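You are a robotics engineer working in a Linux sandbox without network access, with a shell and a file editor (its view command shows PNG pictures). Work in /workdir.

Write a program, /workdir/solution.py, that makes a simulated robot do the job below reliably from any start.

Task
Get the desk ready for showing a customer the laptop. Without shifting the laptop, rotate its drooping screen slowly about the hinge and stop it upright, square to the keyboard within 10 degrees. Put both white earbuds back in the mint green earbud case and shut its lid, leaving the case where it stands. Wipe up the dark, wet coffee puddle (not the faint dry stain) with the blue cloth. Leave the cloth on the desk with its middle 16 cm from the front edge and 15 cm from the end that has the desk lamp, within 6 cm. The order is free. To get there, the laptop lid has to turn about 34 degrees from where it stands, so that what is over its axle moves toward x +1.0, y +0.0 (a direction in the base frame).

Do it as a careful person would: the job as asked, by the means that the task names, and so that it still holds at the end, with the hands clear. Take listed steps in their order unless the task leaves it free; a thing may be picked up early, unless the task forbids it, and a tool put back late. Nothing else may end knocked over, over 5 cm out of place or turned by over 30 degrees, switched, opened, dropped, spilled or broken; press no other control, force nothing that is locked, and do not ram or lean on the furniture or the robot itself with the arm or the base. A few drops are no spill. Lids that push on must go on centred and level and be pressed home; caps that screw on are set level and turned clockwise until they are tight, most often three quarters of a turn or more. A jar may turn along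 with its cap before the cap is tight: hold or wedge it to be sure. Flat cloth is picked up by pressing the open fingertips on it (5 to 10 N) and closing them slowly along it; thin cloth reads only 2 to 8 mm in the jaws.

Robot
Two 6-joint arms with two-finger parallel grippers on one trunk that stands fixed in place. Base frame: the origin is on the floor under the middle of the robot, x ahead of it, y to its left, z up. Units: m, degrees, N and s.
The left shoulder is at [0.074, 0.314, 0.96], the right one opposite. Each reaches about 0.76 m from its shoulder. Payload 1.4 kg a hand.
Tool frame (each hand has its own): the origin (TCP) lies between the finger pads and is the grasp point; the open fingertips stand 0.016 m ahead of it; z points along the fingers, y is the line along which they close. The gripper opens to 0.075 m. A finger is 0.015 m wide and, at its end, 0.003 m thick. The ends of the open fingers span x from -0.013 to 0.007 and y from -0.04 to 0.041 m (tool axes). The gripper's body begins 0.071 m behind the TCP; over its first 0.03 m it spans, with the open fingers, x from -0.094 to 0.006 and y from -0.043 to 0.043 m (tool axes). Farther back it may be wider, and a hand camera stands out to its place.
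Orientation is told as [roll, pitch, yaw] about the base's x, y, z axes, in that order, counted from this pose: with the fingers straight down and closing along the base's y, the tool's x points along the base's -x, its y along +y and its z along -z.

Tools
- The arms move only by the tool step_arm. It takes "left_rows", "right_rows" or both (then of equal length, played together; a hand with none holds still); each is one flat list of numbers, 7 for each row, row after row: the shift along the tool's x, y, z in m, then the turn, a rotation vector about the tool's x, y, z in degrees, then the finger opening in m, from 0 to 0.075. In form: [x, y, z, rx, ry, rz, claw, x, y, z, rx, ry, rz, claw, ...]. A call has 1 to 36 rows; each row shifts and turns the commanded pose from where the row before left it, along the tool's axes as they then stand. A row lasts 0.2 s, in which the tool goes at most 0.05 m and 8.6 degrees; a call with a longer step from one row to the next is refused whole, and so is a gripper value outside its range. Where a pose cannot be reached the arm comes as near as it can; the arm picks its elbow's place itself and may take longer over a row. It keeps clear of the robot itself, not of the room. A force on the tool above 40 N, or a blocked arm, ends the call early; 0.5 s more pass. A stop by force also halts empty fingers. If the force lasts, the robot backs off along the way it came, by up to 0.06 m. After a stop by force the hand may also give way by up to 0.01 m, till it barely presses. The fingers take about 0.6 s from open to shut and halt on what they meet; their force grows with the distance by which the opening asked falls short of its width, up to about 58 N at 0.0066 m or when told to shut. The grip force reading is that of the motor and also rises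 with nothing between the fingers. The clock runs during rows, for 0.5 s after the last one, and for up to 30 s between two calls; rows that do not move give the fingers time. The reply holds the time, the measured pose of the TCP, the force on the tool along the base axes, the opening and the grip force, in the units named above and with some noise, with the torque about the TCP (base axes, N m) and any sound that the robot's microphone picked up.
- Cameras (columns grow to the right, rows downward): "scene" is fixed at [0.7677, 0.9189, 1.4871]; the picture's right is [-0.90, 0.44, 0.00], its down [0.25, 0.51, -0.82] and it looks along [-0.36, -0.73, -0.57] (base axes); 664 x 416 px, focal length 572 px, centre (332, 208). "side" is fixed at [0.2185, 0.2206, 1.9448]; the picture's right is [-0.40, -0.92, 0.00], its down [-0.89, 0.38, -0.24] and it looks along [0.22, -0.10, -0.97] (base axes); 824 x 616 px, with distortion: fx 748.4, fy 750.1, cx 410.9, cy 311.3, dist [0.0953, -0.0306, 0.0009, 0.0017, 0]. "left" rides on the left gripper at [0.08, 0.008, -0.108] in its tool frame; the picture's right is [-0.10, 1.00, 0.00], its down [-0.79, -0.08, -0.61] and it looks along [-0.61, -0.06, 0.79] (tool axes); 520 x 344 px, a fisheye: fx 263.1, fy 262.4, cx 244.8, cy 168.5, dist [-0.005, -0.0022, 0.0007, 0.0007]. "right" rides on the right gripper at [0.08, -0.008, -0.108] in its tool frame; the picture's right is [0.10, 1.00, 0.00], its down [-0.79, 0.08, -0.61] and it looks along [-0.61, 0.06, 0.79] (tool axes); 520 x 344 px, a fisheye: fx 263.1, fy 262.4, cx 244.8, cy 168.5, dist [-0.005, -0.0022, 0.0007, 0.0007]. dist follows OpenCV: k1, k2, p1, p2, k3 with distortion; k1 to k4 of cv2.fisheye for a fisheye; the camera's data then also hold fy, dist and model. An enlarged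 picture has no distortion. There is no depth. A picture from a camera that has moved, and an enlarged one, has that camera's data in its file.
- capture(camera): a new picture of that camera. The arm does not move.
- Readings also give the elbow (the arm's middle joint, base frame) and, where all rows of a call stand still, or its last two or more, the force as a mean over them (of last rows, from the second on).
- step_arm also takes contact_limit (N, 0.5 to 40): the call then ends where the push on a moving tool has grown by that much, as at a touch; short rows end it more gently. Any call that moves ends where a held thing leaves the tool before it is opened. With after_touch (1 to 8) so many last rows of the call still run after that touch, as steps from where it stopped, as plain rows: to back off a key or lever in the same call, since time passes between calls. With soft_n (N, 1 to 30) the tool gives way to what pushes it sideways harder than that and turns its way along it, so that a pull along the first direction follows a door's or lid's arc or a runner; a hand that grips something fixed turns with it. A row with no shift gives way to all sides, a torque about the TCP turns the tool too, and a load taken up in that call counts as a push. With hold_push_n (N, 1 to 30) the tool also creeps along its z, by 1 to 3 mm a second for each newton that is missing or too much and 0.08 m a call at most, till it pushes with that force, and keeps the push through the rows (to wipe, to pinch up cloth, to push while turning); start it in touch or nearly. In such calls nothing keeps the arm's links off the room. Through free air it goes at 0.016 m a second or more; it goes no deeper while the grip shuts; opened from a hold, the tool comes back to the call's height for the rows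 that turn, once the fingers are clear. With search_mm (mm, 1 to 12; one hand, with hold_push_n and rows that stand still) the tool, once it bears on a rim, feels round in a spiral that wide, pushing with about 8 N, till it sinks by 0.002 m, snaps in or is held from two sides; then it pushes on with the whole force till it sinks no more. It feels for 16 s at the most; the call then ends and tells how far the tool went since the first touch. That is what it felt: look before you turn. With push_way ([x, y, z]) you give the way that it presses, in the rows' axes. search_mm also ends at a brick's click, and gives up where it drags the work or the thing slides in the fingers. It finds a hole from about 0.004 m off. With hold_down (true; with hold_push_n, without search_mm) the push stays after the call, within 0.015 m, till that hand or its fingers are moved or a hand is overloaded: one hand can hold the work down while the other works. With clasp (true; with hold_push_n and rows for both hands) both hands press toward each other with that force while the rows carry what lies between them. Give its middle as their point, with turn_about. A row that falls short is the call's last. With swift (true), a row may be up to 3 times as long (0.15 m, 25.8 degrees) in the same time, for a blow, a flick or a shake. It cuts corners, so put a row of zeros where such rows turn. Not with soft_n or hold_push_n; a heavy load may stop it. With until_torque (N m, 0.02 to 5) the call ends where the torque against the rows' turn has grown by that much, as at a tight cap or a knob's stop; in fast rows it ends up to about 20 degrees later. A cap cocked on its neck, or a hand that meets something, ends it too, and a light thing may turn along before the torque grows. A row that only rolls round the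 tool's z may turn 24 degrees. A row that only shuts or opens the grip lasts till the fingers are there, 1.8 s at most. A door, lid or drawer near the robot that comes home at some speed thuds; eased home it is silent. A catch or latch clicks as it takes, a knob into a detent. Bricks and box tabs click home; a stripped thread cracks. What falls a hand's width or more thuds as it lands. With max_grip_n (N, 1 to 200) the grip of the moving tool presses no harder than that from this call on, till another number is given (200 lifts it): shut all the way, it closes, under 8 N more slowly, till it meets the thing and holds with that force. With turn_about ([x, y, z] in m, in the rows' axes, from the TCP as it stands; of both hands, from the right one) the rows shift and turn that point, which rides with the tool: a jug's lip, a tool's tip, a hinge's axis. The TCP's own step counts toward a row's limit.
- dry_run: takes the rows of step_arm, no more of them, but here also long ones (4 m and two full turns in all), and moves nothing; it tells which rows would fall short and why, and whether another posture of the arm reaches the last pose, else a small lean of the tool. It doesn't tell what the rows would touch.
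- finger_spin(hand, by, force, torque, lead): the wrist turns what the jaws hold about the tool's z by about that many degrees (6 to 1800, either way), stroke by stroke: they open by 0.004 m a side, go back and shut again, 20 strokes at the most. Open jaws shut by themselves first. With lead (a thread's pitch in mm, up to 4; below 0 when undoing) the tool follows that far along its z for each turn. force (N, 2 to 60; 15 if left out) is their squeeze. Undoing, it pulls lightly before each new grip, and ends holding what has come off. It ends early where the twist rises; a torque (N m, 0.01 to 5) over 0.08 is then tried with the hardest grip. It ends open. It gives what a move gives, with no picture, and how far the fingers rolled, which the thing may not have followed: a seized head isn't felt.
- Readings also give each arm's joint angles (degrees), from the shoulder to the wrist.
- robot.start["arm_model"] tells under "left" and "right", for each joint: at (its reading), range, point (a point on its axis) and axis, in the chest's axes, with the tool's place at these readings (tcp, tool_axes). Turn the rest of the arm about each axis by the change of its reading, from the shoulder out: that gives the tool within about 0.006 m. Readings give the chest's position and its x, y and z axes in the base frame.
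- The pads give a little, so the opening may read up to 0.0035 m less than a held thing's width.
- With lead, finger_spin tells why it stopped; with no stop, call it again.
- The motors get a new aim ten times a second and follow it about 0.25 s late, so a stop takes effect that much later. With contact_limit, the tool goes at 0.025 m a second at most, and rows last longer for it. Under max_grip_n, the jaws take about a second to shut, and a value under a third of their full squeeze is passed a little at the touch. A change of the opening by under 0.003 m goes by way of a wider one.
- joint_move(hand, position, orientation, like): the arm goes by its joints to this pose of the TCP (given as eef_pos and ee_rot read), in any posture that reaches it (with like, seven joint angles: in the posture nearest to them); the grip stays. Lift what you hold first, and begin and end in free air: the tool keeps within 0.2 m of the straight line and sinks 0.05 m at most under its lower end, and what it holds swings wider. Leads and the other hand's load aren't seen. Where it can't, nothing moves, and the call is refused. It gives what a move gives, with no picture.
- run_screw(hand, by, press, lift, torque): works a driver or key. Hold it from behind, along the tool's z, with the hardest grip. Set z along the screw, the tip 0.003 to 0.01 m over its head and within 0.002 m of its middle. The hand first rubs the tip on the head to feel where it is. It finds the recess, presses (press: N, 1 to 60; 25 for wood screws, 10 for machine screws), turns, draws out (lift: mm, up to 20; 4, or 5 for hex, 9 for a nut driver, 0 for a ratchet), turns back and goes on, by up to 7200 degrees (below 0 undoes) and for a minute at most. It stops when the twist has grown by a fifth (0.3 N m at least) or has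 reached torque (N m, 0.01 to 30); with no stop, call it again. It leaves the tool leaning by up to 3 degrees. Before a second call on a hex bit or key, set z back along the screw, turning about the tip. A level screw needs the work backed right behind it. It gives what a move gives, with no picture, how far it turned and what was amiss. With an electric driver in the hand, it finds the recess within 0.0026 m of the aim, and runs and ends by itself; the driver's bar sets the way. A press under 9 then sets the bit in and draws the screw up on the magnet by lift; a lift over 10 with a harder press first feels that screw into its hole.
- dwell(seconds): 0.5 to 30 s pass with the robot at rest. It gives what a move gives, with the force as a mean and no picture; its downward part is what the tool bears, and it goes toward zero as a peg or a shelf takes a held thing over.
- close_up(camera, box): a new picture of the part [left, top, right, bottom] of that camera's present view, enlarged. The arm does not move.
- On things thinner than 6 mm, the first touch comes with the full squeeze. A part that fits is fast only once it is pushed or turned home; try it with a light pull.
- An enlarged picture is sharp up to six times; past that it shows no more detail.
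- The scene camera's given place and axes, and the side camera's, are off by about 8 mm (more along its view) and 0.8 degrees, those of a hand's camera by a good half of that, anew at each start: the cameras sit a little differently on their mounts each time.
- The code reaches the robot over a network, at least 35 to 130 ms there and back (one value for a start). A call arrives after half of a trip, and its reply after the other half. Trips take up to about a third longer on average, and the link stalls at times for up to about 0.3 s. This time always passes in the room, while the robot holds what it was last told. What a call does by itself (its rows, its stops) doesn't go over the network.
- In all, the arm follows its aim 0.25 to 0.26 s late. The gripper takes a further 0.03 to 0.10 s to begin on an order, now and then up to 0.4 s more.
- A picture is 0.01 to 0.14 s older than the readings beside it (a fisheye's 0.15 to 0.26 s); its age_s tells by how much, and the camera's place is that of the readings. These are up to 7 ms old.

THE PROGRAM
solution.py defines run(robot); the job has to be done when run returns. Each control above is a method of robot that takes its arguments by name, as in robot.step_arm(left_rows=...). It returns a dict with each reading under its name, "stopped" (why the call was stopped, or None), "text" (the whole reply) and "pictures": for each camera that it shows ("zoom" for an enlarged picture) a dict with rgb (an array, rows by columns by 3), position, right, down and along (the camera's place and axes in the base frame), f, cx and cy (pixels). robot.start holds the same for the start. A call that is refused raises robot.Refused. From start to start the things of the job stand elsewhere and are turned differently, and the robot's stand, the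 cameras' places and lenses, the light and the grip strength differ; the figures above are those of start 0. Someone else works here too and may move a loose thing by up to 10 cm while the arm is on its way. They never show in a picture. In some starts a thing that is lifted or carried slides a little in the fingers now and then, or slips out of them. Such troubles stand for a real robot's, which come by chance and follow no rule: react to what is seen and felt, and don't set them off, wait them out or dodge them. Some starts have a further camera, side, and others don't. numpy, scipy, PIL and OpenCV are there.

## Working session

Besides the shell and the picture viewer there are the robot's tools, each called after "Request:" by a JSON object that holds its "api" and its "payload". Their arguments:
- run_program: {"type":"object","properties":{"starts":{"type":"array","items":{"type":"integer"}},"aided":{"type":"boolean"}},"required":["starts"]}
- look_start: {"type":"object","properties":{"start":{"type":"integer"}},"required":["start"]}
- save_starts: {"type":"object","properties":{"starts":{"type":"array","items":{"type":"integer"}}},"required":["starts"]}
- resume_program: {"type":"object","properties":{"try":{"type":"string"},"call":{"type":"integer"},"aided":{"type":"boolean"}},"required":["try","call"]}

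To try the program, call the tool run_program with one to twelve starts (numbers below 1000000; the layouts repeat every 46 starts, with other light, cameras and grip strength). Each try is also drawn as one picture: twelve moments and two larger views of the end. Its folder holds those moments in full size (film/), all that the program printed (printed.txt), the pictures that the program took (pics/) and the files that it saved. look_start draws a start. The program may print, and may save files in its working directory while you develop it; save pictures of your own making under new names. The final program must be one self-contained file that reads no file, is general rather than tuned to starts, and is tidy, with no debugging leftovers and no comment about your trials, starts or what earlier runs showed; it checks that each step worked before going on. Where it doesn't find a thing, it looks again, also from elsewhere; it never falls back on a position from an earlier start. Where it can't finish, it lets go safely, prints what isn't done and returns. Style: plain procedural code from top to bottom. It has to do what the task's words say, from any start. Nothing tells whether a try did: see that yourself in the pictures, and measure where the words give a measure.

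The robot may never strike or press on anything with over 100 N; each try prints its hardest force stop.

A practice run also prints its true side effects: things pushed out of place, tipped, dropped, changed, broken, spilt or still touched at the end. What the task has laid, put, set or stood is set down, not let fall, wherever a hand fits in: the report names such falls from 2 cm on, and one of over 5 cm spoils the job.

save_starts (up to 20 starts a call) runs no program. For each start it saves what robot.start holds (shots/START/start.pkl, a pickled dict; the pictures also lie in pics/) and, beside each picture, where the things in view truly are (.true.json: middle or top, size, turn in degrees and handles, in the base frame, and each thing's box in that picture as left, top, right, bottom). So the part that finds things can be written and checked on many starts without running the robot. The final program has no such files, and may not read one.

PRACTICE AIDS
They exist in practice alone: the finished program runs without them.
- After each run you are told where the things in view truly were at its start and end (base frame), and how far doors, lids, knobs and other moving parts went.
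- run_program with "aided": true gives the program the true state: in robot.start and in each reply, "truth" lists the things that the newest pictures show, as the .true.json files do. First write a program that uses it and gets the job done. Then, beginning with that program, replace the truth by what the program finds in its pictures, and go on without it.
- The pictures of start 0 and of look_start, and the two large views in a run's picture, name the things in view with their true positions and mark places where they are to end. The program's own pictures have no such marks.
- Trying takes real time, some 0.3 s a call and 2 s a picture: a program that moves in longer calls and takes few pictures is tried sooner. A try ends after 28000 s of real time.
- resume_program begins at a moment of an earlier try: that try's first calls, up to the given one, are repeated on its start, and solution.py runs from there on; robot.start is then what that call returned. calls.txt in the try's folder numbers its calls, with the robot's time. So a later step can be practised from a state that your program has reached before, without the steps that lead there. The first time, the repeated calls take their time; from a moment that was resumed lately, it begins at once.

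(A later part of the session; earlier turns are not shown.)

```bash
cd /workdir; ls; wc -l src/*.py dev/*.py; cat src/10_head.py src/20_arm.py
```

```text
__pycache__
dev
pics
runs
shots
solution.py
src
start0
view
   76 src/10_head.py
  127 src/20_arm.py
  127 src/30_move.py
  134 src/40_sight.py
  273 src/50_find.py
   44 dev/base0.py
   41 dev/cam.py
   24 dev/col1.py
   51 dev/devlib.py
   27 dev/e_cloth.py
   15 dev/e_fric.py
   73 dev/e_hard.py
   26 dev/e_lid.py
   26 dev/e_tmp.py
   35 dev/feas.py
    2 dev/fr1.py
   20 dev/kin0.py
    8 dev/o1.py
   14 dev/o2.py
   20 dev/off.py
   53 dev/reg1.py
   14 dev/sheet.py
   11 dev/summ.py
    9 dev/t1.py
   50 dev/t2.py
   12 dev/t3.py
   20 dev/t4.py
   33 dev/t5.py
   15 dev/t6.py
   18 dev/tile.py
   14 dev/tr.py
 1412 total
"""Get the desk ready: laptop screen upright, earbuds in their shut case, puddle wiped, cloth put by."""
import itertools

import cv2
import numpy as np
from scipy import ndimage
from scipy.optimize import least_squares
from scipy.spatial.transform import Rotation

HANDS = ("left", "right")
UP = np.array([0.0, 0.0, 1.0])
DESK_Z = 0.75

# What the program knows while it runs: the newest reply; each hand's wanted pose, the pose sent to its
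# motors and its opening; and the things found.
now = {}
aim = {}
sent = {}
jaws = {}
lenses = {}
camera_in_hand = {}
mount = {}
world = {}


class Trouble(Exception):
    """A step could not be finished."""


# ---------------------------------------------------------------- geometry

def turn(axis, degrees):
    """Rotation matrices about one axis (0, 1, 2 for x, y, z) for any array of angles."""
    a = np.radians(np.asarray(degrees, float))
    i, j = (axis + 1) % 3, (axis + 2) % 3
    R = np.zeros(a.shape + (3, 3))
    R[..., axis, axis] = 1
    R[..., i, i] = R[..., j, j] = np.cos(a)
    R[..., j, i] = np.sin(a)
    R[..., i, j] = -np.sin(a)
    return R


def heading(degrees):
    return turn(2, degrees)[..., 0]


def bearing(v):
    return np.degrees(np.arctan2(v[..., 1], v[..., 0]))


def wrap(degrees, period=360):
    return (degrees + period / 2) % period - period / 2


def apply(R, v):
    return np.einsum("...ij,...j->...i", R, v)


def at_height(p, z):
    return np.array([p[0], p[1], z])


def apart(a, b):
    return float(np.hypot(a[0] - b[0], a[1] - b[1]))


def grid(*ranges):
    """Every combination of the given values, as one flat array for each range."""
    return [g.ravel().astype(float) for g in np.meshgrid(*ranges, indexing="ij")]


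def attitude(azimuth, tilt, lean=0.0):
    """Tool axes: fingers down, tilted toward the azimuth (the camera stays behind), leant to its left."""
    return turn(2, azimuth) @ turn(1, -np.asarray(tilt)) @ turn(0, lean) @ np.diag([-1.0, 1.0, -1.0])


# ---------------------------------------------------------------- the arms' kinematics and room to move

SHOULDER = {"left": np.array([0.06, 0.3, 0.96]), "right": np.array([0.06, -0.3, 0.96])}
SHOULDER_OUT, UPPER_ARM, FOREARM, FOREARM_KINK, WRIST = 0.02, 0.264, 0.2522, 13.76, 0.074
WRIST_TO_TCP = np.array([0.044, 0.0, 0.1663])
JOINT_LOW = np.array([-140, -80, 0, -86, -72, -115])
JOINT_HIGH = np.array([140, 112, 158, 86, 72, 115])
JOINT_STIFFNESS = np.array([80, 80, 80, 10, 10, 10])
JOINT_FRICTION = np.array([0.25, 0.95, 0.55, 0.43, 0.31, 0.3])
BASE_PLATE = (np.array([0.06, 0.0, 0.865]), np.eye(3), np.array([0.12, 0.42, 0.03]))
TIP_FRONT = np.array([0.0055, 0.0, 0.016])
TIP_BACK = np.array([-0.0045, 0.0, 0.016])
FINGER_OUTLINE = np.array([(x, y, z) for z, xs, ys in ((0.017, (-0.006, 0.007), (-0.001, 0.004)),
                                                       (-0.008, (-0.035, 0.008), (-0.001, 0.009)),
                                                       (-0.05, (-0.08, 0.009), (-0.001, 0.03))) for x in xs for y in ys])


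def solve_joints(hand, p, R):
    """Joint angles for poses, and the degrees left to the nearest limit (below 0: out of reach)."""
    w = p - apply(R, WRIST_TO_TCP) - SHOULDER[hand]
    swing = bearing(w)
    x, z = (apply(turn(2, -swing), np.broadcast_to(R[..., i], w.shape)) for i in (0, 2))
    pitch = np.arctan2(-z[..., 2], z[..., 0])
    level = -turn(1, np.degrees(pitch))[..., 2]
    roll = np.arctan2((x * np.cross(z, level)).sum(-1), (x * level).sum(-1))
    out = np.hypot(w[..., 0], w[..., 1]) - SHOULDER_OUT - WRIST * np.cos(pitch)
    rise = w[..., 2] + WRIST * np.sin(pitch)
    cosine = (out ** 2 + rise ** 2 - UPPER_ARM ** 2 - FOREARM ** 2) / (2 * UPPER_ARM * FOREARM)
    bend = np.arccos(np.clip(cosine, -1, 1))
    lift = np.arctan2(out, rise) - np.arctan2(FOREARM * np.sin(bend), UPPER_ARM + FOREARM * np.cos(bend))
    nod = pitch - lift - bend + np.radians(90 - FOREARM_KINK)
    q = np.stack([np.radians(swing), lift, bend, nod, np.arcsin(np.clip(z[..., 1], -1, 1)), roll], -1)
    q = np.degrees(q)
    slack = np.minimum(q - JOINT_LOW, JOINT_HIGH - q).min(-1)
    return q, np.minimum(slack, (0.95 - cosine) * 100)


def arm_shape(hand, q):
    """The TCP, the tool's axes and points along the forearm and wrist for joint angles."""
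    plane = turn(2, q[..., 0])
    upper = plane @ turn(1, q[..., 1])
    fore = upper @ turn(1, q[..., 2])
    link = fore @ turn(1, q[..., 3] + FOREARM_KINK - 90)
    elbow = SHOULDER[hand] + SHOULDER_OUT * plane[..., 0] + UPPER_ARM * upper[..., 2]
    wrist = elbow + FOREARM * fore[..., 2]
    centre = wrist + WRIST * link[..., 0]
    R = link @ turn(2, q[..., 4]) @ turn(0, q[..., 5]) @ turn(1, 90)
    links = [elbow + (wrist - elbow) * s for s in (0, 0.33, 0.67, 1)] + [centre, centre + 0.045 * link[..., 2]]
    return centre + apply(R, WRIST_TO_TCP), R, np.stack(links, -2)


def hand_balls(opening):
    """Balls (x, y, z, radius in tool axes) that fill the fingers, and those of the body and camera."""
    blade = [(0.003, 0.013), (-0.004, 0.012), (0.002, 0.001), (-0.013, 0.002), (0.001, -0.012), (-0.023, -0.009),
             (0.0, -0.027), (-0.02, -0.027), (-0.037, -0.023), (-0.058, -0.038)]
    fingers = [(x, side * (opening / 2 + r), z, r) for x, z in blade for side in (-1, 1)
               for r in [0.002 + 0.12 * (0.013 - z)]]
    body = [(x, side * y, z, r) for x in (-0.008, -0.032, -0.056, -0.081) for side in (-1, 1)
            for y, z, r in ((opening / 2 + 0.014, -0.056, 0.016), (0.028, -0.074, 0.017))]
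    body += [(-0.044, 0, -0.105, 0.034), (-0.044, 0, -0.14, 0.034), (-0.085, 0, -0.1, 0.018),
             (0.092, 0, -0.118, 0.021)] + [(x, 0, -0.12, 0.012) for x in (0.005, 0.025, 0.045, 0.065)]
    return np.array(fingers), np.array(body)


def gap_to_boxes(points, radii, boxes):
    """The smallest gap between balls (second last axis) and boxes given as (middle, axes, half sizes)."""
    gap = np.full(points.shape[:-2], 1.0)
    for middle, axes, half in boxes:
        d = np.abs((points - middle) @ axes) - half
        outside = np.linalg.norm(np.maximum(d, 0), axis=-1) + np.minimum(d.max(-1), 0)
        gap = np.minimum(gap, (outside - radii).min(-1))
    return gap


def placed(balls, p, R):
    return p[..., None, :] + balls[:, :3] @ np.swapaxes(R, -1, -2)


def clearance(hand, p, R, opening, touch=()):
    """The gap between the arm and everything known; the fingers alone may meet the things named in touch."""
    things = obstacles()
    links = arm_shape(hand, solve_joints(hand, p, R)[0])[2]
    p = np.broadcast_to(p, links.shape[:-2] + (3,))
    fingers, body = hand_balls(opening)
    other = HANDS[hand == "left"]
    other_links = arm_shape(other, solve_joints(other, *aim[other])[0])[2]
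    robot_parts = [BASE_PLATE, (SHOULDER[hand] - 0.01 * UP, np.eye(3), np.full(3, 0.045))]
    robot_parts += [(c, np.eye(3), np.full(3, 0.05)) for c in other_links[1:5]]
    robot_parts.append((aim[other][0] - 0.06 * aim[other][1][:, 2], aim[other][1], np.array([0.11, 0.07, 0.08])))
    everything = robot_parts + [box for boxes in things.values() for box in boxes]
    untouchable = robot_parts + [box for name, boxes in things.items() if name not in touch for box in boxes]
    return np.minimum.reduce([gap_to_boxes(placed(fingers, p, R), fingers[:, 3], untouchable),
                              gap_to_boxes(placed(body, p, R), body[:, 3] + 0.004, everything),
                              gap_to_boxes(links, 0.045, everything)])


# ---------------------------------------------------------------- the shapes of the things

LAPTOP_WIDTH, LAPTOP_DEPTH, LAPTOP_TOP, HINGE_Z, SCREEN_LENGTH = 0.264, 0.186, 0.765, 0.767, 0.186
TUB_HALF, TUB_RIM_Z, TUB_TO_HINGE, LID_LENGTH = 0.025, 0.763, 0.026, 0.051
BUD_Z, BUD_STEM = DESK_Z + 0.0056, 0.022


def lid_axes(yaw, angle):
    """A lid's axes: x from its free edge to the hinge, y along the hinge, z out of its back."""
    return turn(2, yaw) @ turn(1, angle)


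def obstacles():
    """Boxes round the things found so far, by name."""
    things = {"desk": [(np.array([0.0, 0.0, DESK_Z - 0.5]), np.eye(3), np.array([3, 3, 0.5]))]}
    if "laptop" in world:
        hinge, yaw, angle = (world["laptop"][k] for k in ("at", "yaw", "angle"))
        axes, half = lid_axes(yaw, angle), LAPTOP_WIDTH / 2 + 0.008
        things["laptop"] = [(hinge - heading(yaw) * 0.09 - 0.008 * UP, turn(2, yaw), np.array([0.105, half, 0.009]))]
        things["screen"] = [(hinge - axes[:, 0] * 0.095, axes, np.array([0.1, half, 0.012]))]
    if "case" in world:
        middle, yaw, angle = (world["case"][k] for k in ("at", "yaw", "angle"))
        axes, hinge = lid_axes(yaw, angle), middle + heading(yaw) * TUB_TO_HINGE
        things["tub"] = [(middle - 0.007 * UP, turn(2, yaw), np.array([TUB_HALF, TUB_HALF, 0.007]))]
        things["ring"] = [(middle - heading(yaw) * 0.04 - 0.009 * UP, turn(2, yaw), np.array([0.016, 0.012, 0.004]))]
        things["lid"] = [(hinge + axes @ [-0.026, 0, 0.006], axes, np.array([0.026, TUB_HALF, 0.006]))]
    for i, bud in enumerate(world.get("buds", [])):
        things[i] = [(bud["at"] + heading(bud["yaw"]) * 0.008, turn(2, bud["yaw"]), np.array([0.014, 0.006, 0.006]))]
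    return things
```

```bash
cd /workdir; cat src/30_move.py src/40_sight.py
```

```text
# ---------------------------------------------------------------- moving

def measured(hand):
    R = Rotation.from_euler("xyz", now[hand + "_ee_rot"], degrees=True).as_matrix()
    return np.array(now[hand + "_eef_pos"]), R @ attitude(0, 0)


def send(robot, hand, joints, opening=None, **options):
    """Play one row for each set of joint angles. Returns why the robot stopped early, or None."""
    if opening is not None:
        jaws[hand] = opening
    points, axes, _ = arm_shape(hand, np.array(joints))
    for first in range(0, len(points), 36):
        rows = []
        for p, R in zip(points[first:first + 36], axes[first:first + 36]):
            p0, R0 = sent[hand]
            rows += [*(R0.T @ (p - p0)), *Rotation.from_matrix(R0.T @ R).as_rotvec(degrees=True), jaws[hand]]
            sent[hand] = (p, R)
        now.update(robot.step_arm(**{hand + "_rows": [float(v) for v in rows]}, **options))
        if now["stopped"]:
            aim[hand] = sent[hand] = measured(hand)
            return now["stopped"]
    return None


def give_under(hand, q, force):
    """The degrees by which the soft joints give while the tool pushes with a force."""
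    moved = arm_shape(hand, q + 0.01 * np.eye(6))[0] - arm_shape(hand, q)[0]
    return np.degrees(moved / np.radians(0.01) @ force / JOINT_STIFFNESS)


def follow(robot, hand, points, axes, force=np.zeros(3), **options):
    """Lead the tool through poses, with the command ahead by the joints' friction and by the force to exert."""
    before = solve_joints(hand, *measured(hand))[0]
    lead = solve_joints(hand, *sent[hand])[0] - before
    joints = []
    for p, R, push in zip(points, axes, np.broadcast_to(force, np.shape(points))):
        q = solve_joints(hand, p, R)[0]
        lead = np.clip(lead + 3 * (q - before), -JOINT_FRICTION, JOINT_FRICTION)
        joints.append(q + lead + give_under(hand, q, push))
        before = q
    aim[hand] = (points[-1], axes[-1])
    return send(robot, hand, joints, **options)


def slide(robot, hand, p, R=None, step=0.012, rest=0, **options):
    """Move along a straight line, then stand still for some rows."""
    p0, R0 = aim[hand]
    twist = np.zeros(3) if R is None else Rotation.from_matrix(R @ R0.T).as_rotvec()
    count = int(np.ceil(max(np.linalg.norm(p - p0) / step, np.degrees(np.linalg.norm(twist)) / 5, 1)))
    share = np.minimum(np.arange(1, count + rest + 1) / count, 1)[:, None]
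    return follow(robot, hand, p0 + share * (p - p0), Rotation.from_rotvec(share * twist).as_matrix() @ R0, **options)


def shift(robot, hand, by, **options):
    return slide(robot, hand, aim[hand][0] + by, **options)


def set_jaws(robot, hand, opening, rows=3, **options):
    """Open or shut the fingers with the arm at rest, and return the opening that they reach."""
    send(robot, hand, [solve_joints(hand, *sent[hand])[0]] * rows, opening, **options)
    return now[hand + "_gripper_width"]


def settle(robot, hand, within=0.0012):
    """Work against friction until the reading shows the TCP at its aim."""
    p, R = aim[hand]
    wanted = solve_joints(hand, p, R)[0]
    for _ in range(5):
        if np.linalg.norm(measured(hand)[0] - p) < within:
            return
        q = solve_joints(hand, *measured(hand))[0]
        miss, lead = wanted - q, solve_joints(hand, *sent[hand])[0] - q
        lead = np.where(lead * np.sign(miss) > 0.7 * JOINT_FRICTION, lead,
                        np.clip(lead + 6 * miss, -0.7 * JOINT_FRICTION, 0.7 * JOINT_FRICTION))
        send(robot, hand, [wanted + np.clip(lead, -2 * JOINT_FRICTION, 2 * JOINT_FRICTION)] * 2)


def nearest_joints(hand, p, R):
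    return np.clip(solve_joints(hand, p, R)[0], JOINT_LOW + [1, 1, 19, 1, 1, 1], JOINT_HIGH - 1)


def trace(hand, waypoints, count=30):
    """Poses along straight lines in joint space."""
    q = np.vstack([np.linspace(a, b, count) for a, b in zip(waypoints, waypoints[1:])])
    p, R, _ = arm_shape(hand, q)
    twist = np.linalg.norm(Rotation.from_matrix(R[1:] @ R[:-1].transpose(0, 2, 1)).as_rotvec(), axis=1)
    way = np.maximum(np.linalg.norm(np.diff(p, axis=0), axis=1), 0.25 * twist)
    return q, p, R, np.concatenate([[0], np.cumsum(way + 1e-9)])


def plan_way(hand, p, R, opening, room, rise):
    """The lowest, most direct joint path to a pose that keeps clear of everything known."""
    p0, R0 = aim[hand]
    q0, q1 = solve_joints(hand, p0, R0)[0], nearest_joints(hand, p, R)
    heights = [h for h in (0, 0.02, 0.045, 0.08, 0.13, 0.2) if h >= rise]
    detours = [np.zeros(3)] + [r * heading(a) for r in (0.06, 0.12, 0.2) for a in range(0, 360, 60)]
    options = sorted(itertools.product(heights, heights, detours),
                     key=lambda o: o[0] + o[1] + 0.5 * max(o[0], o[1]) + 0.6 * np.linalg.norm(o[2]))
    best, best_lack = None, np.inf
    for up0, up1, detour in options:
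        a, b = nearest_joints(hand, p0 + up0 * UP, R0), nearest_joints(hand, p + up1 * UP, R)
        middle, middle_axes, _ = arm_shape(hand, (a + b) / 2)
        waypoints = [q0, a, nearest_joints(hand, middle + detour, middle_axes), b, q1]
        _, points, axes, way = trace(hand, waypoints, 14)
        gap = clearance(hand, points, axes, opening)
        needed = np.minimum(room, np.minimum(gap[0] + 0.15 * way, gap[-1] + 0.15 * (way[-1] - way)) - 0.002)
        lack = (needed - gap).max()
        if lack < best_lack:
            best, best_lack = waypoints, lack
        if lack <= 0:
            break
    if best_lack > 0.6 * room:
        raise Trouble("no clear way for the %s arm" % hand)
    return best


def travel(robot, hand, p, R, opening=None, step=0.032, room=0.03, rise=0.0):
    """Go to a pose through free air, easing in and out."""
    widest = max(jaws[hand], opening or 0, now[hand + "_gripper_width"])
    q, _, _, way = trace(hand, plan_way(hand, p, R, widest, room, rise))
    count = int(np.ceil(way[-1] / step * 1.25)) + 1
    pace = np.minimum(np.minimum(np.arange(1, count + 1), np.arange(count, 0, -1)), 1 + count / 8)
    marks = np.cumsum(pace) / pace.sum() * way[-1]
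    points, axes, _ = arm_shape(hand, np.stack([np.interp(marks, way, joint) for joint in q.T], -1))
    return follow(robot, hand, points, axes, opening=opening)


# ---------------------------------------------------------------- pictures

def project(view, points):
    """Pixel positions of points; far outside the picture for those that the camera cannot see."""
    x, y, z = np.moveaxis((points - view["position"]) @ view["axes"], -1, 0)
    k = view.get("dist", np.zeros(5))
    if view.get("model") == "fisheye":
        r = np.hypot(x, y) + 1e-9
        angle = np.arctan2(r, z)
        scale = angle * np.polyval([k[3], k[2], k[1], k[0], 1], angle ** 2) / r
        a, b, visible = x * scale, y * scale, angle < 1.0
    else:
        a, b = x / np.maximum(z, 1e-3), y / np.maximum(z, 1e-3)
        r2 = a * a + b * b
        scale, visible = np.polyval([k[4], k[1], k[0], 1], r2), (z > 1e-3) & (r2 < 1.2)
        a, b = (a * scale + 2 * k[2] * a * b + k[3] * (r2 + 2 * a * a),
                b * scale + 2 * k[3] * a * b + k[2] * (r2 + 2 * b * b))
    pixels = np.stack([view["f"] * a + view["cx"], view.get("fy", view["f"]) * b + view["cy"]], -1)
    return np.where(visible[..., None], pixels, -9999.0)


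def rays(view, pixels):
    """Unit directions in which pixels look."""
    K = np.array([[view["f"], 0, view["cx"]], [0, view.get("fy", view["f"]), view["cy"]], [0, 0, 1.0]])
    undistort = cv2.fisheye.undistortPoints if view.get("model") == "fisheye" else cv2.undistortPoints
    flat = undistort(np.array(pixels, float).reshape(-1, 1, 2), K, np.array(view.get("dist", np.zeros(5)), float))
    d = np.column_stack([flat[:, 0], np.ones(len(flat))]) @ view["axes"].T
    return d / np.linalg.norm(d, axis=1, keepdims=True)


def on_level(eye, point, z):
    """Where the line of sight from the eye through a point meets a height."""
    return eye + (point - eye) * (z - eye[2]) / (point[..., 2:] - eye[2])


def box_corners(middle, axes, half):
    return middle + (np.array(list(itertools.product((-1, 1), repeat=3))) * half) @ axes.T


def cover(mask, view, points):
    """Mark the outline of a convex body in a mask."""
    pixels = project(view, points)
    pixels = pixels[pixels[:, 0] > -9999]
    if len(pixels) > 2:
        cv2.fillConvexPoly(mask, cv2.convexHull(np.round(pixels).astype(np.int32)), 1)


def own_parts(view):
    """The pixels in which the robot sees itself."""
    mask = np.zeros(view["rgb"].shape[:2], np.uint8)
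    ring = heading(np.arange(0, 360, 30)) @ view["axes"].T
    for y in np.linspace(-0.35, 0.35, 6):
        cover(mask, view, box_corners(BASE_PLATE[0] + [0, y, 0], np.eye(3), np.array([0.13, 0.08, 0.04])))
    for hand in HANDS:
        p, R = measured(hand)
        fingers, body = hand_balls(now[hand + "_gripper_width"])
        if hand == view["camera"]:
            for side in (-1, 1):
                shape = FINGER_OUTLINE + [0, now[hand + "_gripper_width"] / 2, 0]
                for part in (shape[:8], shape[4:]):
                    cover(mask, view, p + (part * [1, side, 1]) @ R.T)
            mask[max(int(project(view, p + R @ [0.007, 0, -0.05])[1]), 0):] = 1
            continue
        links = np.vstack([SHOULDER[hand] - 0.05 * UP, arm_shape(hand, solve_joints(hand, p, R)[0])[2]])
        for a, b in zip(links, links[1:]):
            cover(mask, view, np.vstack([a + 0.06 * ring, b + 0.06 * ring]))
        for ball in np.vstack([fingers, body]):
            cover(mask, view, p + R @ ball[:3] + (ball[3] + 0.015) * ring)
    return mask


def read_picture(camera, picture):
    """A view: the camera's data, and for each pixel its brightness and colour against the grey desk."""
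    view = dict(picture, camera=camera, axes=np.column_stack([picture[k] for k in ("right", "down", "along")]))
    view["position"] = np.array(picture["position"], float)
    if camera in HANDS:
        view["hand"] = (*measured(camera), now[camera + "_gripper_width"])
        view["position"] += view["hand"][1] @ mount.get(camera, np.zeros(3))
    view["clear"] = 1 - own_parts(view)
    rgb = picture["rgb"].astype(np.float32) + 3
    level = rgb.mean(-1)
    grey = (np.ptp(rgb, axis=-1) < 0.16 * level) & (level > 45) & (level < 190) & (view["clear"] > 0)
    rgb /= np.median(rgb[grey], 0) if grey.any() else 100
    level = rgb.mean(-1)
    red, blue = ((rgb[..., i] - rgb[..., 1]) / (level + 0.04) for i in (0, 2))
    view["layers"] = np.dstack([level, red, blue, view["clear"]]).astype(np.float32)
    return view


def capture(robot, camera):
    reply = robot.capture(camera=camera)
    now.update(reply)
    lenses[camera] = reply["pictures"][camera]
    return read_picture(camera, lenses[camera])


def close_up(robot, camera, at, half):
    """An enlarged view of the surroundings of a point, or None where the camera does not look that way."""
    lens = dict(lenses[camera], axes=np.column_stack([lenses[camera][k] for k in ("right", "down", "along")]))
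    if camera in HANDS:
        p, R = measured(camera)
        lens.update(position=p + R @ camera_in_hand[camera][0], axes=R @ camera_in_hand[camera][1])
    size = np.array(lens["rgb"].shape[1::-1])
    middle = project(lens, at)
    if not np.all((middle > 0) & (middle < size)):
        return None
    shape = np.ones(2) if camera in HANDS else size / size[1]
    reach = shape * min(half * lens["f"] / np.linalg.norm(at - lens["position"]), size[1] / 2 - 1)
    middle = np.clip(middle, reach, size - reach)
    reply = robot.close_up(camera=camera, box=[int(v) for v in (*(middle - reach), *(middle + reach))])
    now.update(reply)
    return read_picture(camera, reply["pictures"]["zoom"])


def sample(view, points):
    """Brightness, redness, blueness and whether the sight is clear, at points in space."""
    pixels = project(view, points).astype(np.float32)
    flat = pixels.reshape(-1, pixels.shape[-2], 2)
    values = cv2.remap(view["layers"], flat[..., 0], flat[..., 1], cv2.INTER_LINEAR).reshape(pixels.shape[:-1] + (4,))
    return values[..., 0], values[..., 1], values[..., 2], values[..., 3] > 0.99


def level_points(origin, yaw, xs, ys, z=DESK_Z):
    """A level grid of points, with rows along the yaw and columns to its left."""
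    return at_height(origin, z) + xs[:, None, None] * heading(yaw) + ys[None, :, None] * heading(yaw + 90)


def blobs(mask, least):
    """The connected parts of a mask that have some least number of pixels, largest first."""
    count, labels, stats, _ = cv2.connectedComponentsWithStats(mask.astype(np.uint8))
    areas = stats[:, cv2.CC_STAT_AREA]
    return [labels == i for i in sorted(range(1, count), key=lambda i: -areas[i]) if areas[i] >= least]
```

```bash
cd /workdir; cat src/50_find.py
```

```text
# ---------------------------------------------------------------- finding things

def finger_edges(view, offsets):
    """How sharply the fingertips' outline shows, if the camera sat off its place by each offset."""
    p, R, opening = view["hand"]
    back, heel, toe, outer, flank = [(-0.0209, 0, -0.004), (-0.0042, 0, 0.016), (0.0049, 0.0007, 0.016),
                                     (0.0049, 0.0031, 0.016), (0.0049, 0.0067, -0.004)]
    edges = np.linspace([back, heel, toe, outer], [heel, toe, outer, flank], 10, axis=1) + [0, opening / 2, 0]
    edges = p + np.concatenate([edges, edges * [1, -1, 1]])[:, 1:-1] @ R.T
    along = np.diff(project(view, edges[:, [0, -1]]), axis=1)[..., None]
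    along /= np.linalg.norm(along, axis=2, keepdims=True)
    pixels = project(view, edges - (offsets @ R.T)[:, None, None]).astype(np.float32).reshape(len(offsets), -1, 2)
    picture = np.log(cv2.GaussianBlur(view["rgb"].astype(np.float32), (0, 0), 0.7) + 8)
    du, dv = (cv2.remap(cv2.Sobel(picture, cv2.CV_32F, *order), pixels[..., 0], pixels[..., 1], cv2.INTER_LINEAR)
              .reshape(len(offsets), 8, -1, 3) for order in ((1, 0), (0, 1)))
    return np.sqrt(np.abs(du * along[:, :, 1] - dv * along[:, :, 0]).mean(-1)).mean(-1) @ np.tile([1, 1, 0.7, 1.5], 2)


def find_mount(hand, views):
    """How far a hand's camera sits from its given place, told by where it sees the open fingertips."""
    best = np.zeros(3)
    for steps, size in ((12, 0.001), (5, 0.00025)):
        across = np.arange(-steps, steps + 1) * size
        offsets = best + np.stack(grid(across, across, np.arange(-7, 8) * 2.5 * size), -1) @ camera_in_hand[hand][1].T
        best = offsets[sum(finger_edges(view, offsets) for view in views).argmax()]
    return best


def is_grey(level, red, blue):
    return (np.abs(red) < 0.07) & (np.abs(blue) < 0.07) & (level < 1.45)


def is_brown(red, blue, least):
    return (red > 0.4 * least) & (blue < -0.3 * least) & (red - blue > least)


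def find_desk(views):
    """The desk's front corner at the lamp's end (the right one), and the way from the front edge inward."""
    span = np.arange(-1.0, 1.001, 0.004)
    floor, beyond = np.zeros((2, len(span), len(span)), np.float32)
    for view in views:
        points = level_points(np.zeros(3), 0, span, span, DESK_Z - 0.008)
        level, red, blue, clear = sample(view, points)
        steep = (view["position"][2] - DESK_Z) / np.linalg.norm(points - view["position"], axis=-1)
        weight = clear * (0.25 * steep ** 2 if view["camera"] in HANDS else steep)
        brown, white = is_brown(red, blue, 0.2), (level > 1.55) & (np.abs(red) + np.abs(blue) < 0.14)
        floor += weight * (1.0 * brown - is_grey(level, red, blue))
        beyond += weight * (1.0 * (brown | white) - is_grey(level, red, blue))

    def steps(evidence, yaw, axis):
        """For lines across one axis: how well the near side looks like no desk, and the far side like desk."""
        turned = cv2.warpAffine(evidence, cv2.getRotationMatrix2D((len(span) // 2,) * 2, -yaw, 1), evidence.shape)
        near, far = (ndimage.uniform_filter1d(np.roll(turned, k, axis), 8, axis) for k in (4, -4))
        return np.sqrt(np.maximum(near, 0) * np.maximum(-far, 0))

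    yaws = np.arange(-80.0, 80.1, 1.0)
    fronts = np.array([steps(floor, yaw, 0).sum(1) * (span > 0.1) * (span < 0.6) for yaw in yaws])
    i, j = np.unravel_index(fronts.argmax(), fronts.shape)
    ends = steps(beyond, yaws[i], 1)[j:j + 130].sum(0) * (span < 0)
    if fronts.max() < 8 or ends.max() < 4:
        return None
    corner = DESK_Z * UP + span[j] * heading(yaws[i]) + span[ends.argmax()] * heading(yaws[i] + 90)
    equations = []
    for view, (side, length) in itertools.product(views, ((0, 0.9), (1, -0.55))):
        for inward, along, weight in desk_edge(view, corner, yaws[i] + 90 * side, length):
            equations.append(weight * np.array([1 - side, side, -along, inward]))
    equations = np.vstack(equations + [0.3 * np.eye(3, 4)])
    x, y, twist = np.linalg.lstsq(equations[:, :3], equations[:, 3], rcond=None)[0]
    return dict(at=corner + turn(2, yaws[i]) @ [x, y, 0], yaw=yaws[i] + np.degrees(twist))


def desk_edge(view, corner, yaw, length):
    """Weighted points of the innermost long edge near a line through the corner, with desk on its inner side."""
    inward, along = np.arange(-0.04, 0.075, 0.002), np.linspace(0, length, int(abs(length) / 0.01))
    points = level_points(corner, yaw, inward, along)
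    level, red, blue, clear = sample(view, points)
    brighter, redder = (np.roll(a, -2, 0) - np.roll(a, 2, 0) for a in (np.log(level + 0.05), red - blue))
    change = np.maximum(brighter, 0) / 0.3 + np.maximum(-brighter - 0.3, 0) / 0.2 + np.maximum(-redder, 0) / 0.2
    edge = np.minimum(change, 1) * (change > 0.4) * np.roll(is_grey(level, red, blue) & clear, -3, 0) * np.roll(clear, 3, 0)
    edge[:3] = edge[-3:] = 0
    slants = np.tan(np.radians(np.arange(-5, 5.1, 0.25)))[:, None, None]
    rows = np.arange(len(inward))[:, None] + np.round(slants * (along - along.mean()) / 0.002).astype(int)
    lines = edge[np.clip(rows, 0, len(inward) - 1), np.arange(len(along))]
    votes = ndimage.gaussian_filter1d(lines.sum(-1), 1.0, axis=1)
    slant = votes.max(1).argmax()
    peaks = (votes[slant] == ndimage.maximum_filter1d(votes[slant], 5)) & (votes[slant] > max(0.7 * votes.max(), 10))
    if not peaks.any():
        return []
    row = np.flatnonzero(peaks)[-1]
    on = np.flatnonzero(lines[slant, row] > 0)
    rows = rows[slant, row, on]
    sight = np.linalg.norm(points[rows, on] - view["position"], axis=1)
    error = sight * (0.06 if view["camera"] in HANDS else 0.01) * sight / (view["position"][2] - DESK_Z)
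    return zip(inward[rows], along[on], 0.01 / error)


def desk_points(step, z=DESK_Z):
    """A grid over the part of the desk on which the job's things can lie."""
    return level_points(world["desk"]["at"], world["desk"]["yaw"], np.arange(0.002, 0.6, step), np.arange(0.002, 1.0, step), z)


def whole(blob, clear, margin=3):
    """Whether a blob lies in clear sight all round."""
    return clear[ndimage.binary_dilation(blob, iterations=margin)].all()


def is_cloth(level, red, blue):
    return (red < -0.115) & (blue > 0.025) & (blue < -0.9 * red) & (blue < 0.25) & (level > 0.45)


def is_mint(level, red, blue):
    return (red * level < -0.14) & (red < -0.09) & (blue < 0.015) & (blue > 0.62 * red)


def is_coffee(level, red, blue):
    return is_brown(red, blue, 0.5) & (level < 0.62)


def find_cloth(view):
    """The points of the desk that the cloth covers."""
    points = desk_points(0.003, DESK_Z + 0.008)
    *colour, clear = sample(view, points)
    mask = ndimage.binary_closing(ndimage.binary_opening(is_cloth(*colour) & clear, iterations=2), iterations=3)
    for blob in blobs(mask, 500)[:1]:
        if whole(blob, clear):
            return points[ndimage.binary_fill_holes(blob)]
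    return None


def find_puddle(view):
    """The points of the desk that the puddle covers, its glints included."""
    points = desk_points(0.002)[8:]
    *colour, clear = sample(view, points)
    coffee = ndimage.binary_opening(is_coffee(*colour) & clear)
    for blob in blobs(ndimage.binary_closing(coffee, iterations=3), 400)[:1]:
        hull = np.zeros(blob.shape, np.uint8)
        cv2.fillConvexPoly(hull, cv2.convexHull(np.argwhere(blob)[:, ::-1].astype(np.int32)), 1)
        if whole(hull, clear):
            return points[(hull > 0) & ndimage.binary_fill_holes(ndimage.binary_closing(blob | (colour[0] > 1.3), iterations=2))]
    return None


def rounded_squares(rings):
    """Points of a body that is given by its half width at some heights."""
    circle = heading(np.arange(5, 360, 10))
    square = np.sign(circle) * np.abs(circle) ** 0.6
    return np.vstack([square * half + z * UP for z, half in rings])


TUB_SHAPE = rounded_squares([(-0.013, 0.019), (-0.010, 0.0235), (-0.005, 0.025), (0.0, 0.025)])
LID_SHAPE = rounded_squares([(0.0005, 0.025), (0.005, 0.0247), (0.009, 0.0235), (0.011, 0.02)]) - [TUB_TO_HINGE, 0, 0]


def case_misfit(pose, view, outline):
    """How far, in mm, the pixels of an outline lie from that of the case at a pose (x, y, z, yaw, lid angle)."""
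    middle, yaw = pose[:3], pose[3]
    normals = heading(np.arange(0, 360, 6))[:, :2].T
    bodies = (middle + TUB_SHAPE @ turn(2, yaw).T, middle + TUB_TO_HINGE * heading(yaw) + LID_SHAPE @ lid_axes(yaw, pose[4]).T)
    outside = [(outline @ normals - (project(view, body) @ normals).max(0)).max(1) for body in bodies]
    return (np.minimum(*outside) - 0.6) * 1000 * np.linalg.norm(middle - view["position"]) / view["f"]


def find_mint(view, near=None):
    """Where on the desk the largest mint green patch lies."""
    points = desk_points(0.002, TUB_RIM_Z) - 0.06 * heading(world["desk"]["yaw"])
    *colour, clear = sample(view, points)
    mint = is_mint(*colour) & clear & (colour[0] > 0.8 if near is None else np.linalg.norm(points - near, axis=-1) < 0.16)
    mint = ndimage.binary_opening(ndimage.binary_fill_holes(ndimage.binary_closing(mint, iterations=3)), iterations=2)
    return next((points[blob] for blob in blobs(mint, 150)), None)


def mint_outline(view, patch):
    """The pixels round the mint green patch that nothing hides, and their share of all its outline."""
    level, red, blue, _ = np.moveaxis(cv2.GaussianBlur(view["layers"], (0, 0), 0.6), -1, 0)
    millimetre = view["f"] / np.linalg.norm(patch.mean(0) - view["position"]) / 1000
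    region, hull = np.zeros((2,) + level.shape, np.uint8)
    cover(region, view, np.vstack([patch + d for d in 0.012 * heading(np.arange(0, 360, 45))]))
    cover(hull, view, patch)
    mask = region * is_mint(level, red, blue) | hull * (view["rgb"][..., 1] > 235)
    mask = cv2.morphologyEx(mask, cv2.MORPH_CLOSE, np.ones((int(2 * millimetre + 1) | 1,) * 2))
    contours = cv2.findContours(mask, cv2.RETR_EXTERNAL, cv2.CHAIN_APPROX_NONE)[0]
    outline = np.vstack([c[:, 0] for c in contours if cv2.contourArea(c) > 80 * millimetre ** 2] + [[(0, 0)]])
    clear = cv2.erode(view["clear"], np.ones((int(3 * millimetre + 2) | 1,) * 2), borderValue=0)[outline[:, 1], outline[:, 0]] > 0
    return outline[clear][::clear.sum() // 120 + 1], clear.mean()


def find_case(view, near=None, yaws=range(0, 360, 45), angles=(110,)):
    """The case's pose from its outline. A hand's camera also tells how high it lies for that hand."""
    patch = find_mint(view, near)
    if patch is None:
        return None
    outline, share = mint_outline(view, patch)
    if share < 0.5:
        return None
    fits, middle = [], patch.mean(0)
    hold = np.array([0, 0, 300 if view["camera"] in HANDS else 3000, 0, 0.15])
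    for yaw, angle in itertools.product(yaws, angles):
        lid = middle + TUB_TO_HINGE * heading(yaw) + lid_axes(yaw, angle) @ LID_SHAPE.mean(0)
        guess = np.array([*(middle - 0.45 * (on_level(view["position"], lid, TUB_RIM_Z) - middle)), yaw, angle])
        size = np.array([0.001, 0.001, 0.001, 2, 2])
        fit = least_squares(lambda d: np.append(case_misfit(guess + d * size, view, outline), hold * d * size),
                            np.zeros(5), loss="soft_l1", f_scale=0.6, max_nfev=30)
        fits.append((fit.cost, np.abs(fit.fun[:-5]).mean(), guess + fit.x * size))
    _, misfit, pose = min(fits, key=lambda fit: fit[0])
    return dict(at=pose[:3], yaw=pose[3], angle=pose[4], misfit=misfit, share=share) if misfit < 2.2 else None


def bud_contrast(view, centres, yaws):
    """For each place of the head and way of the stem: how much brighter an earbud would be than its surroundings."""
    sight = centres.mean(0) - view["position"]
    sight /= np.linalg.norm(sight)
    across = np.cross(sight, heading(yaws))
    across = (across / np.linalg.norm(across, axis=1, keepdims=True))[:, None]
    along, stem = np.cross(across, sight), heading(yaws)[:, None]
    angles = np.radians(np.arange(0, 360, 15))[:, None]
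    circle = np.cos(angles) * along + np.sin(angles) * across
    length = np.linspace(0.009, 0.019, 6)[:, None] * stem - 0.001 * UP
    parts = [0.0035 * circle[:, ::4], 0.002 * circle[:, 2::4], length, length + 0.006 * across, length - 0.006 * across,
             0.0088 * circle[:, 4:10], 0.0088 * circle[:, 9:15], 0.0088 * circle[:, 15:21],
             (BUD_STEM * stem + 0.006 * circle[:, [-4, -2, -1, 1, 2, 4]])]
    level, red, blue, clear = sample(view, centres[:, None, None] + np.concatenate(parts, 1))
    level = np.log(level + 0.03).reshape(len(centres), len(yaws), -1, 6)
    dim, level = np.sort(level[..., 0, :], -1)[..., :2].mean(-1), level.mean(-1)
    ground = np.sort(level[..., 3:], -1)
    contrast = 0.2 * (dim + level[..., 0] + level[..., 1]) + 0.4 * level[..., 2] - 0.5 * (ground[..., -1] + ground.mean(-1))
    contrast = np.minimum(contrast, 2.5 * (np.minimum(level[..., 2], dim) - ground[..., -2]))
    tint = np.sort(np.abs(red) + np.abs(blue), -1)[..., -10]
    patchy = ground[..., -1] - ground[..., 0]
    return contrast - 2 * np.maximum(tint - 0.13, 0) - np.maximum(patchy - 0.3, 0) - 2 * (~clear).mean(-1)


def bud_likeness(view, head, yaw):
    """How well the picture round a place correlates with the shape of an earbud that lies there."""
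    distance = np.linalg.norm(head - view["position"])
    sight, stem = (head - view["position"]) / distance, heading(yaw) * (BUD_STEM - 0.0025) - 0.001 * UP
    stem -= sight * (stem @ sight)
    length = np.linalg.norm(stem)
    a, b = grid(np.arange(-0.015, length + 0.012, 0.001), np.arange(-0.015, 0.0151, 0.001))
    outside = np.minimum(np.hypot(a, b) - 0.0058, np.hypot(a - np.clip(a, 0, length), b) - 0.0026)
    level, _, _, clear = sample(view, head + (a[:, None] * stem + b[:, None] * np.cross(sight, stem)) / length)
    used = clear & (outside < 0.009)
    shape = np.tanh(-outside / (0.0006 + 0.5 * distance / view["f"]))
    trend = np.column_stack([np.ones_like(a), a, b])[used]
    both = np.column_stack([shape, np.log(level + 0.1)])[used]
    return np.corrcoef((both - trend @ np.linalg.lstsq(trend, both, rcond=None)[0]).T)[0, 1]


def find_buds(view, near=None, reach=0.15, z=BUD_Z):
    """The earbuds that lie on the desk, the plainest first."""
    span = np.arange(-reach, reach, 0.0015)
    points = desk_points(0.0015, z) if near is None else level_points(near, 0, span, span, z)
    level, red, blue, clear = sample(view, points)
    light = np.log(level + 0.03)
    spot = cv2.GaussianBlur(light, (0, 0), 2) - cv2.medianBlur(np.uint8(np.clip(light * 50 + 180, 0, 255)), 25) / 50 + 3.6
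    spot *= clear & (cv2.GaussianBlur(np.abs(red) + np.abs(blue), (0, 0), 2) < 0.16)
    peaks = (spot == ndimage.maximum_filter(spot, 7)) & (spot > 0.3)
    buds = []
    for head in points[peaks][np.argsort(-spot[peaks])][:60]:
        yaw = 0
        for size, yaws in ((0.0015, np.arange(0, 360, 15)), (0.0004, np.arange(-12, 13, 3))):
            centres = head + np.stack(grid(np.arange(-3, 4) * size, np.arange(-3, 4) * size, [0]), -1)
            contrast = bud_contrast(view, centres, yaw + yaws)
            i, j = np.unravel_index(contrast.argmax(), contrast.shape)
            head, yaw = centres[i], yaw + yaws[j]
            if contrast.max() < 0.2:
                break
        if contrast.max() > 0.3:
            buds.append(dict(at=head, yaw=yaw, contrast=contrast.max(), likeness=bud_likeness(view, head, yaw)))
    buds.sort(key=lambda bud: -bud["likeness"])
    return [bud for i, bud in enumerate(buds) if bud["likeness"] > 0.6
            and all(apart(bud["at"], other["at"]) > 0.011 for other in buds[:i])]
```

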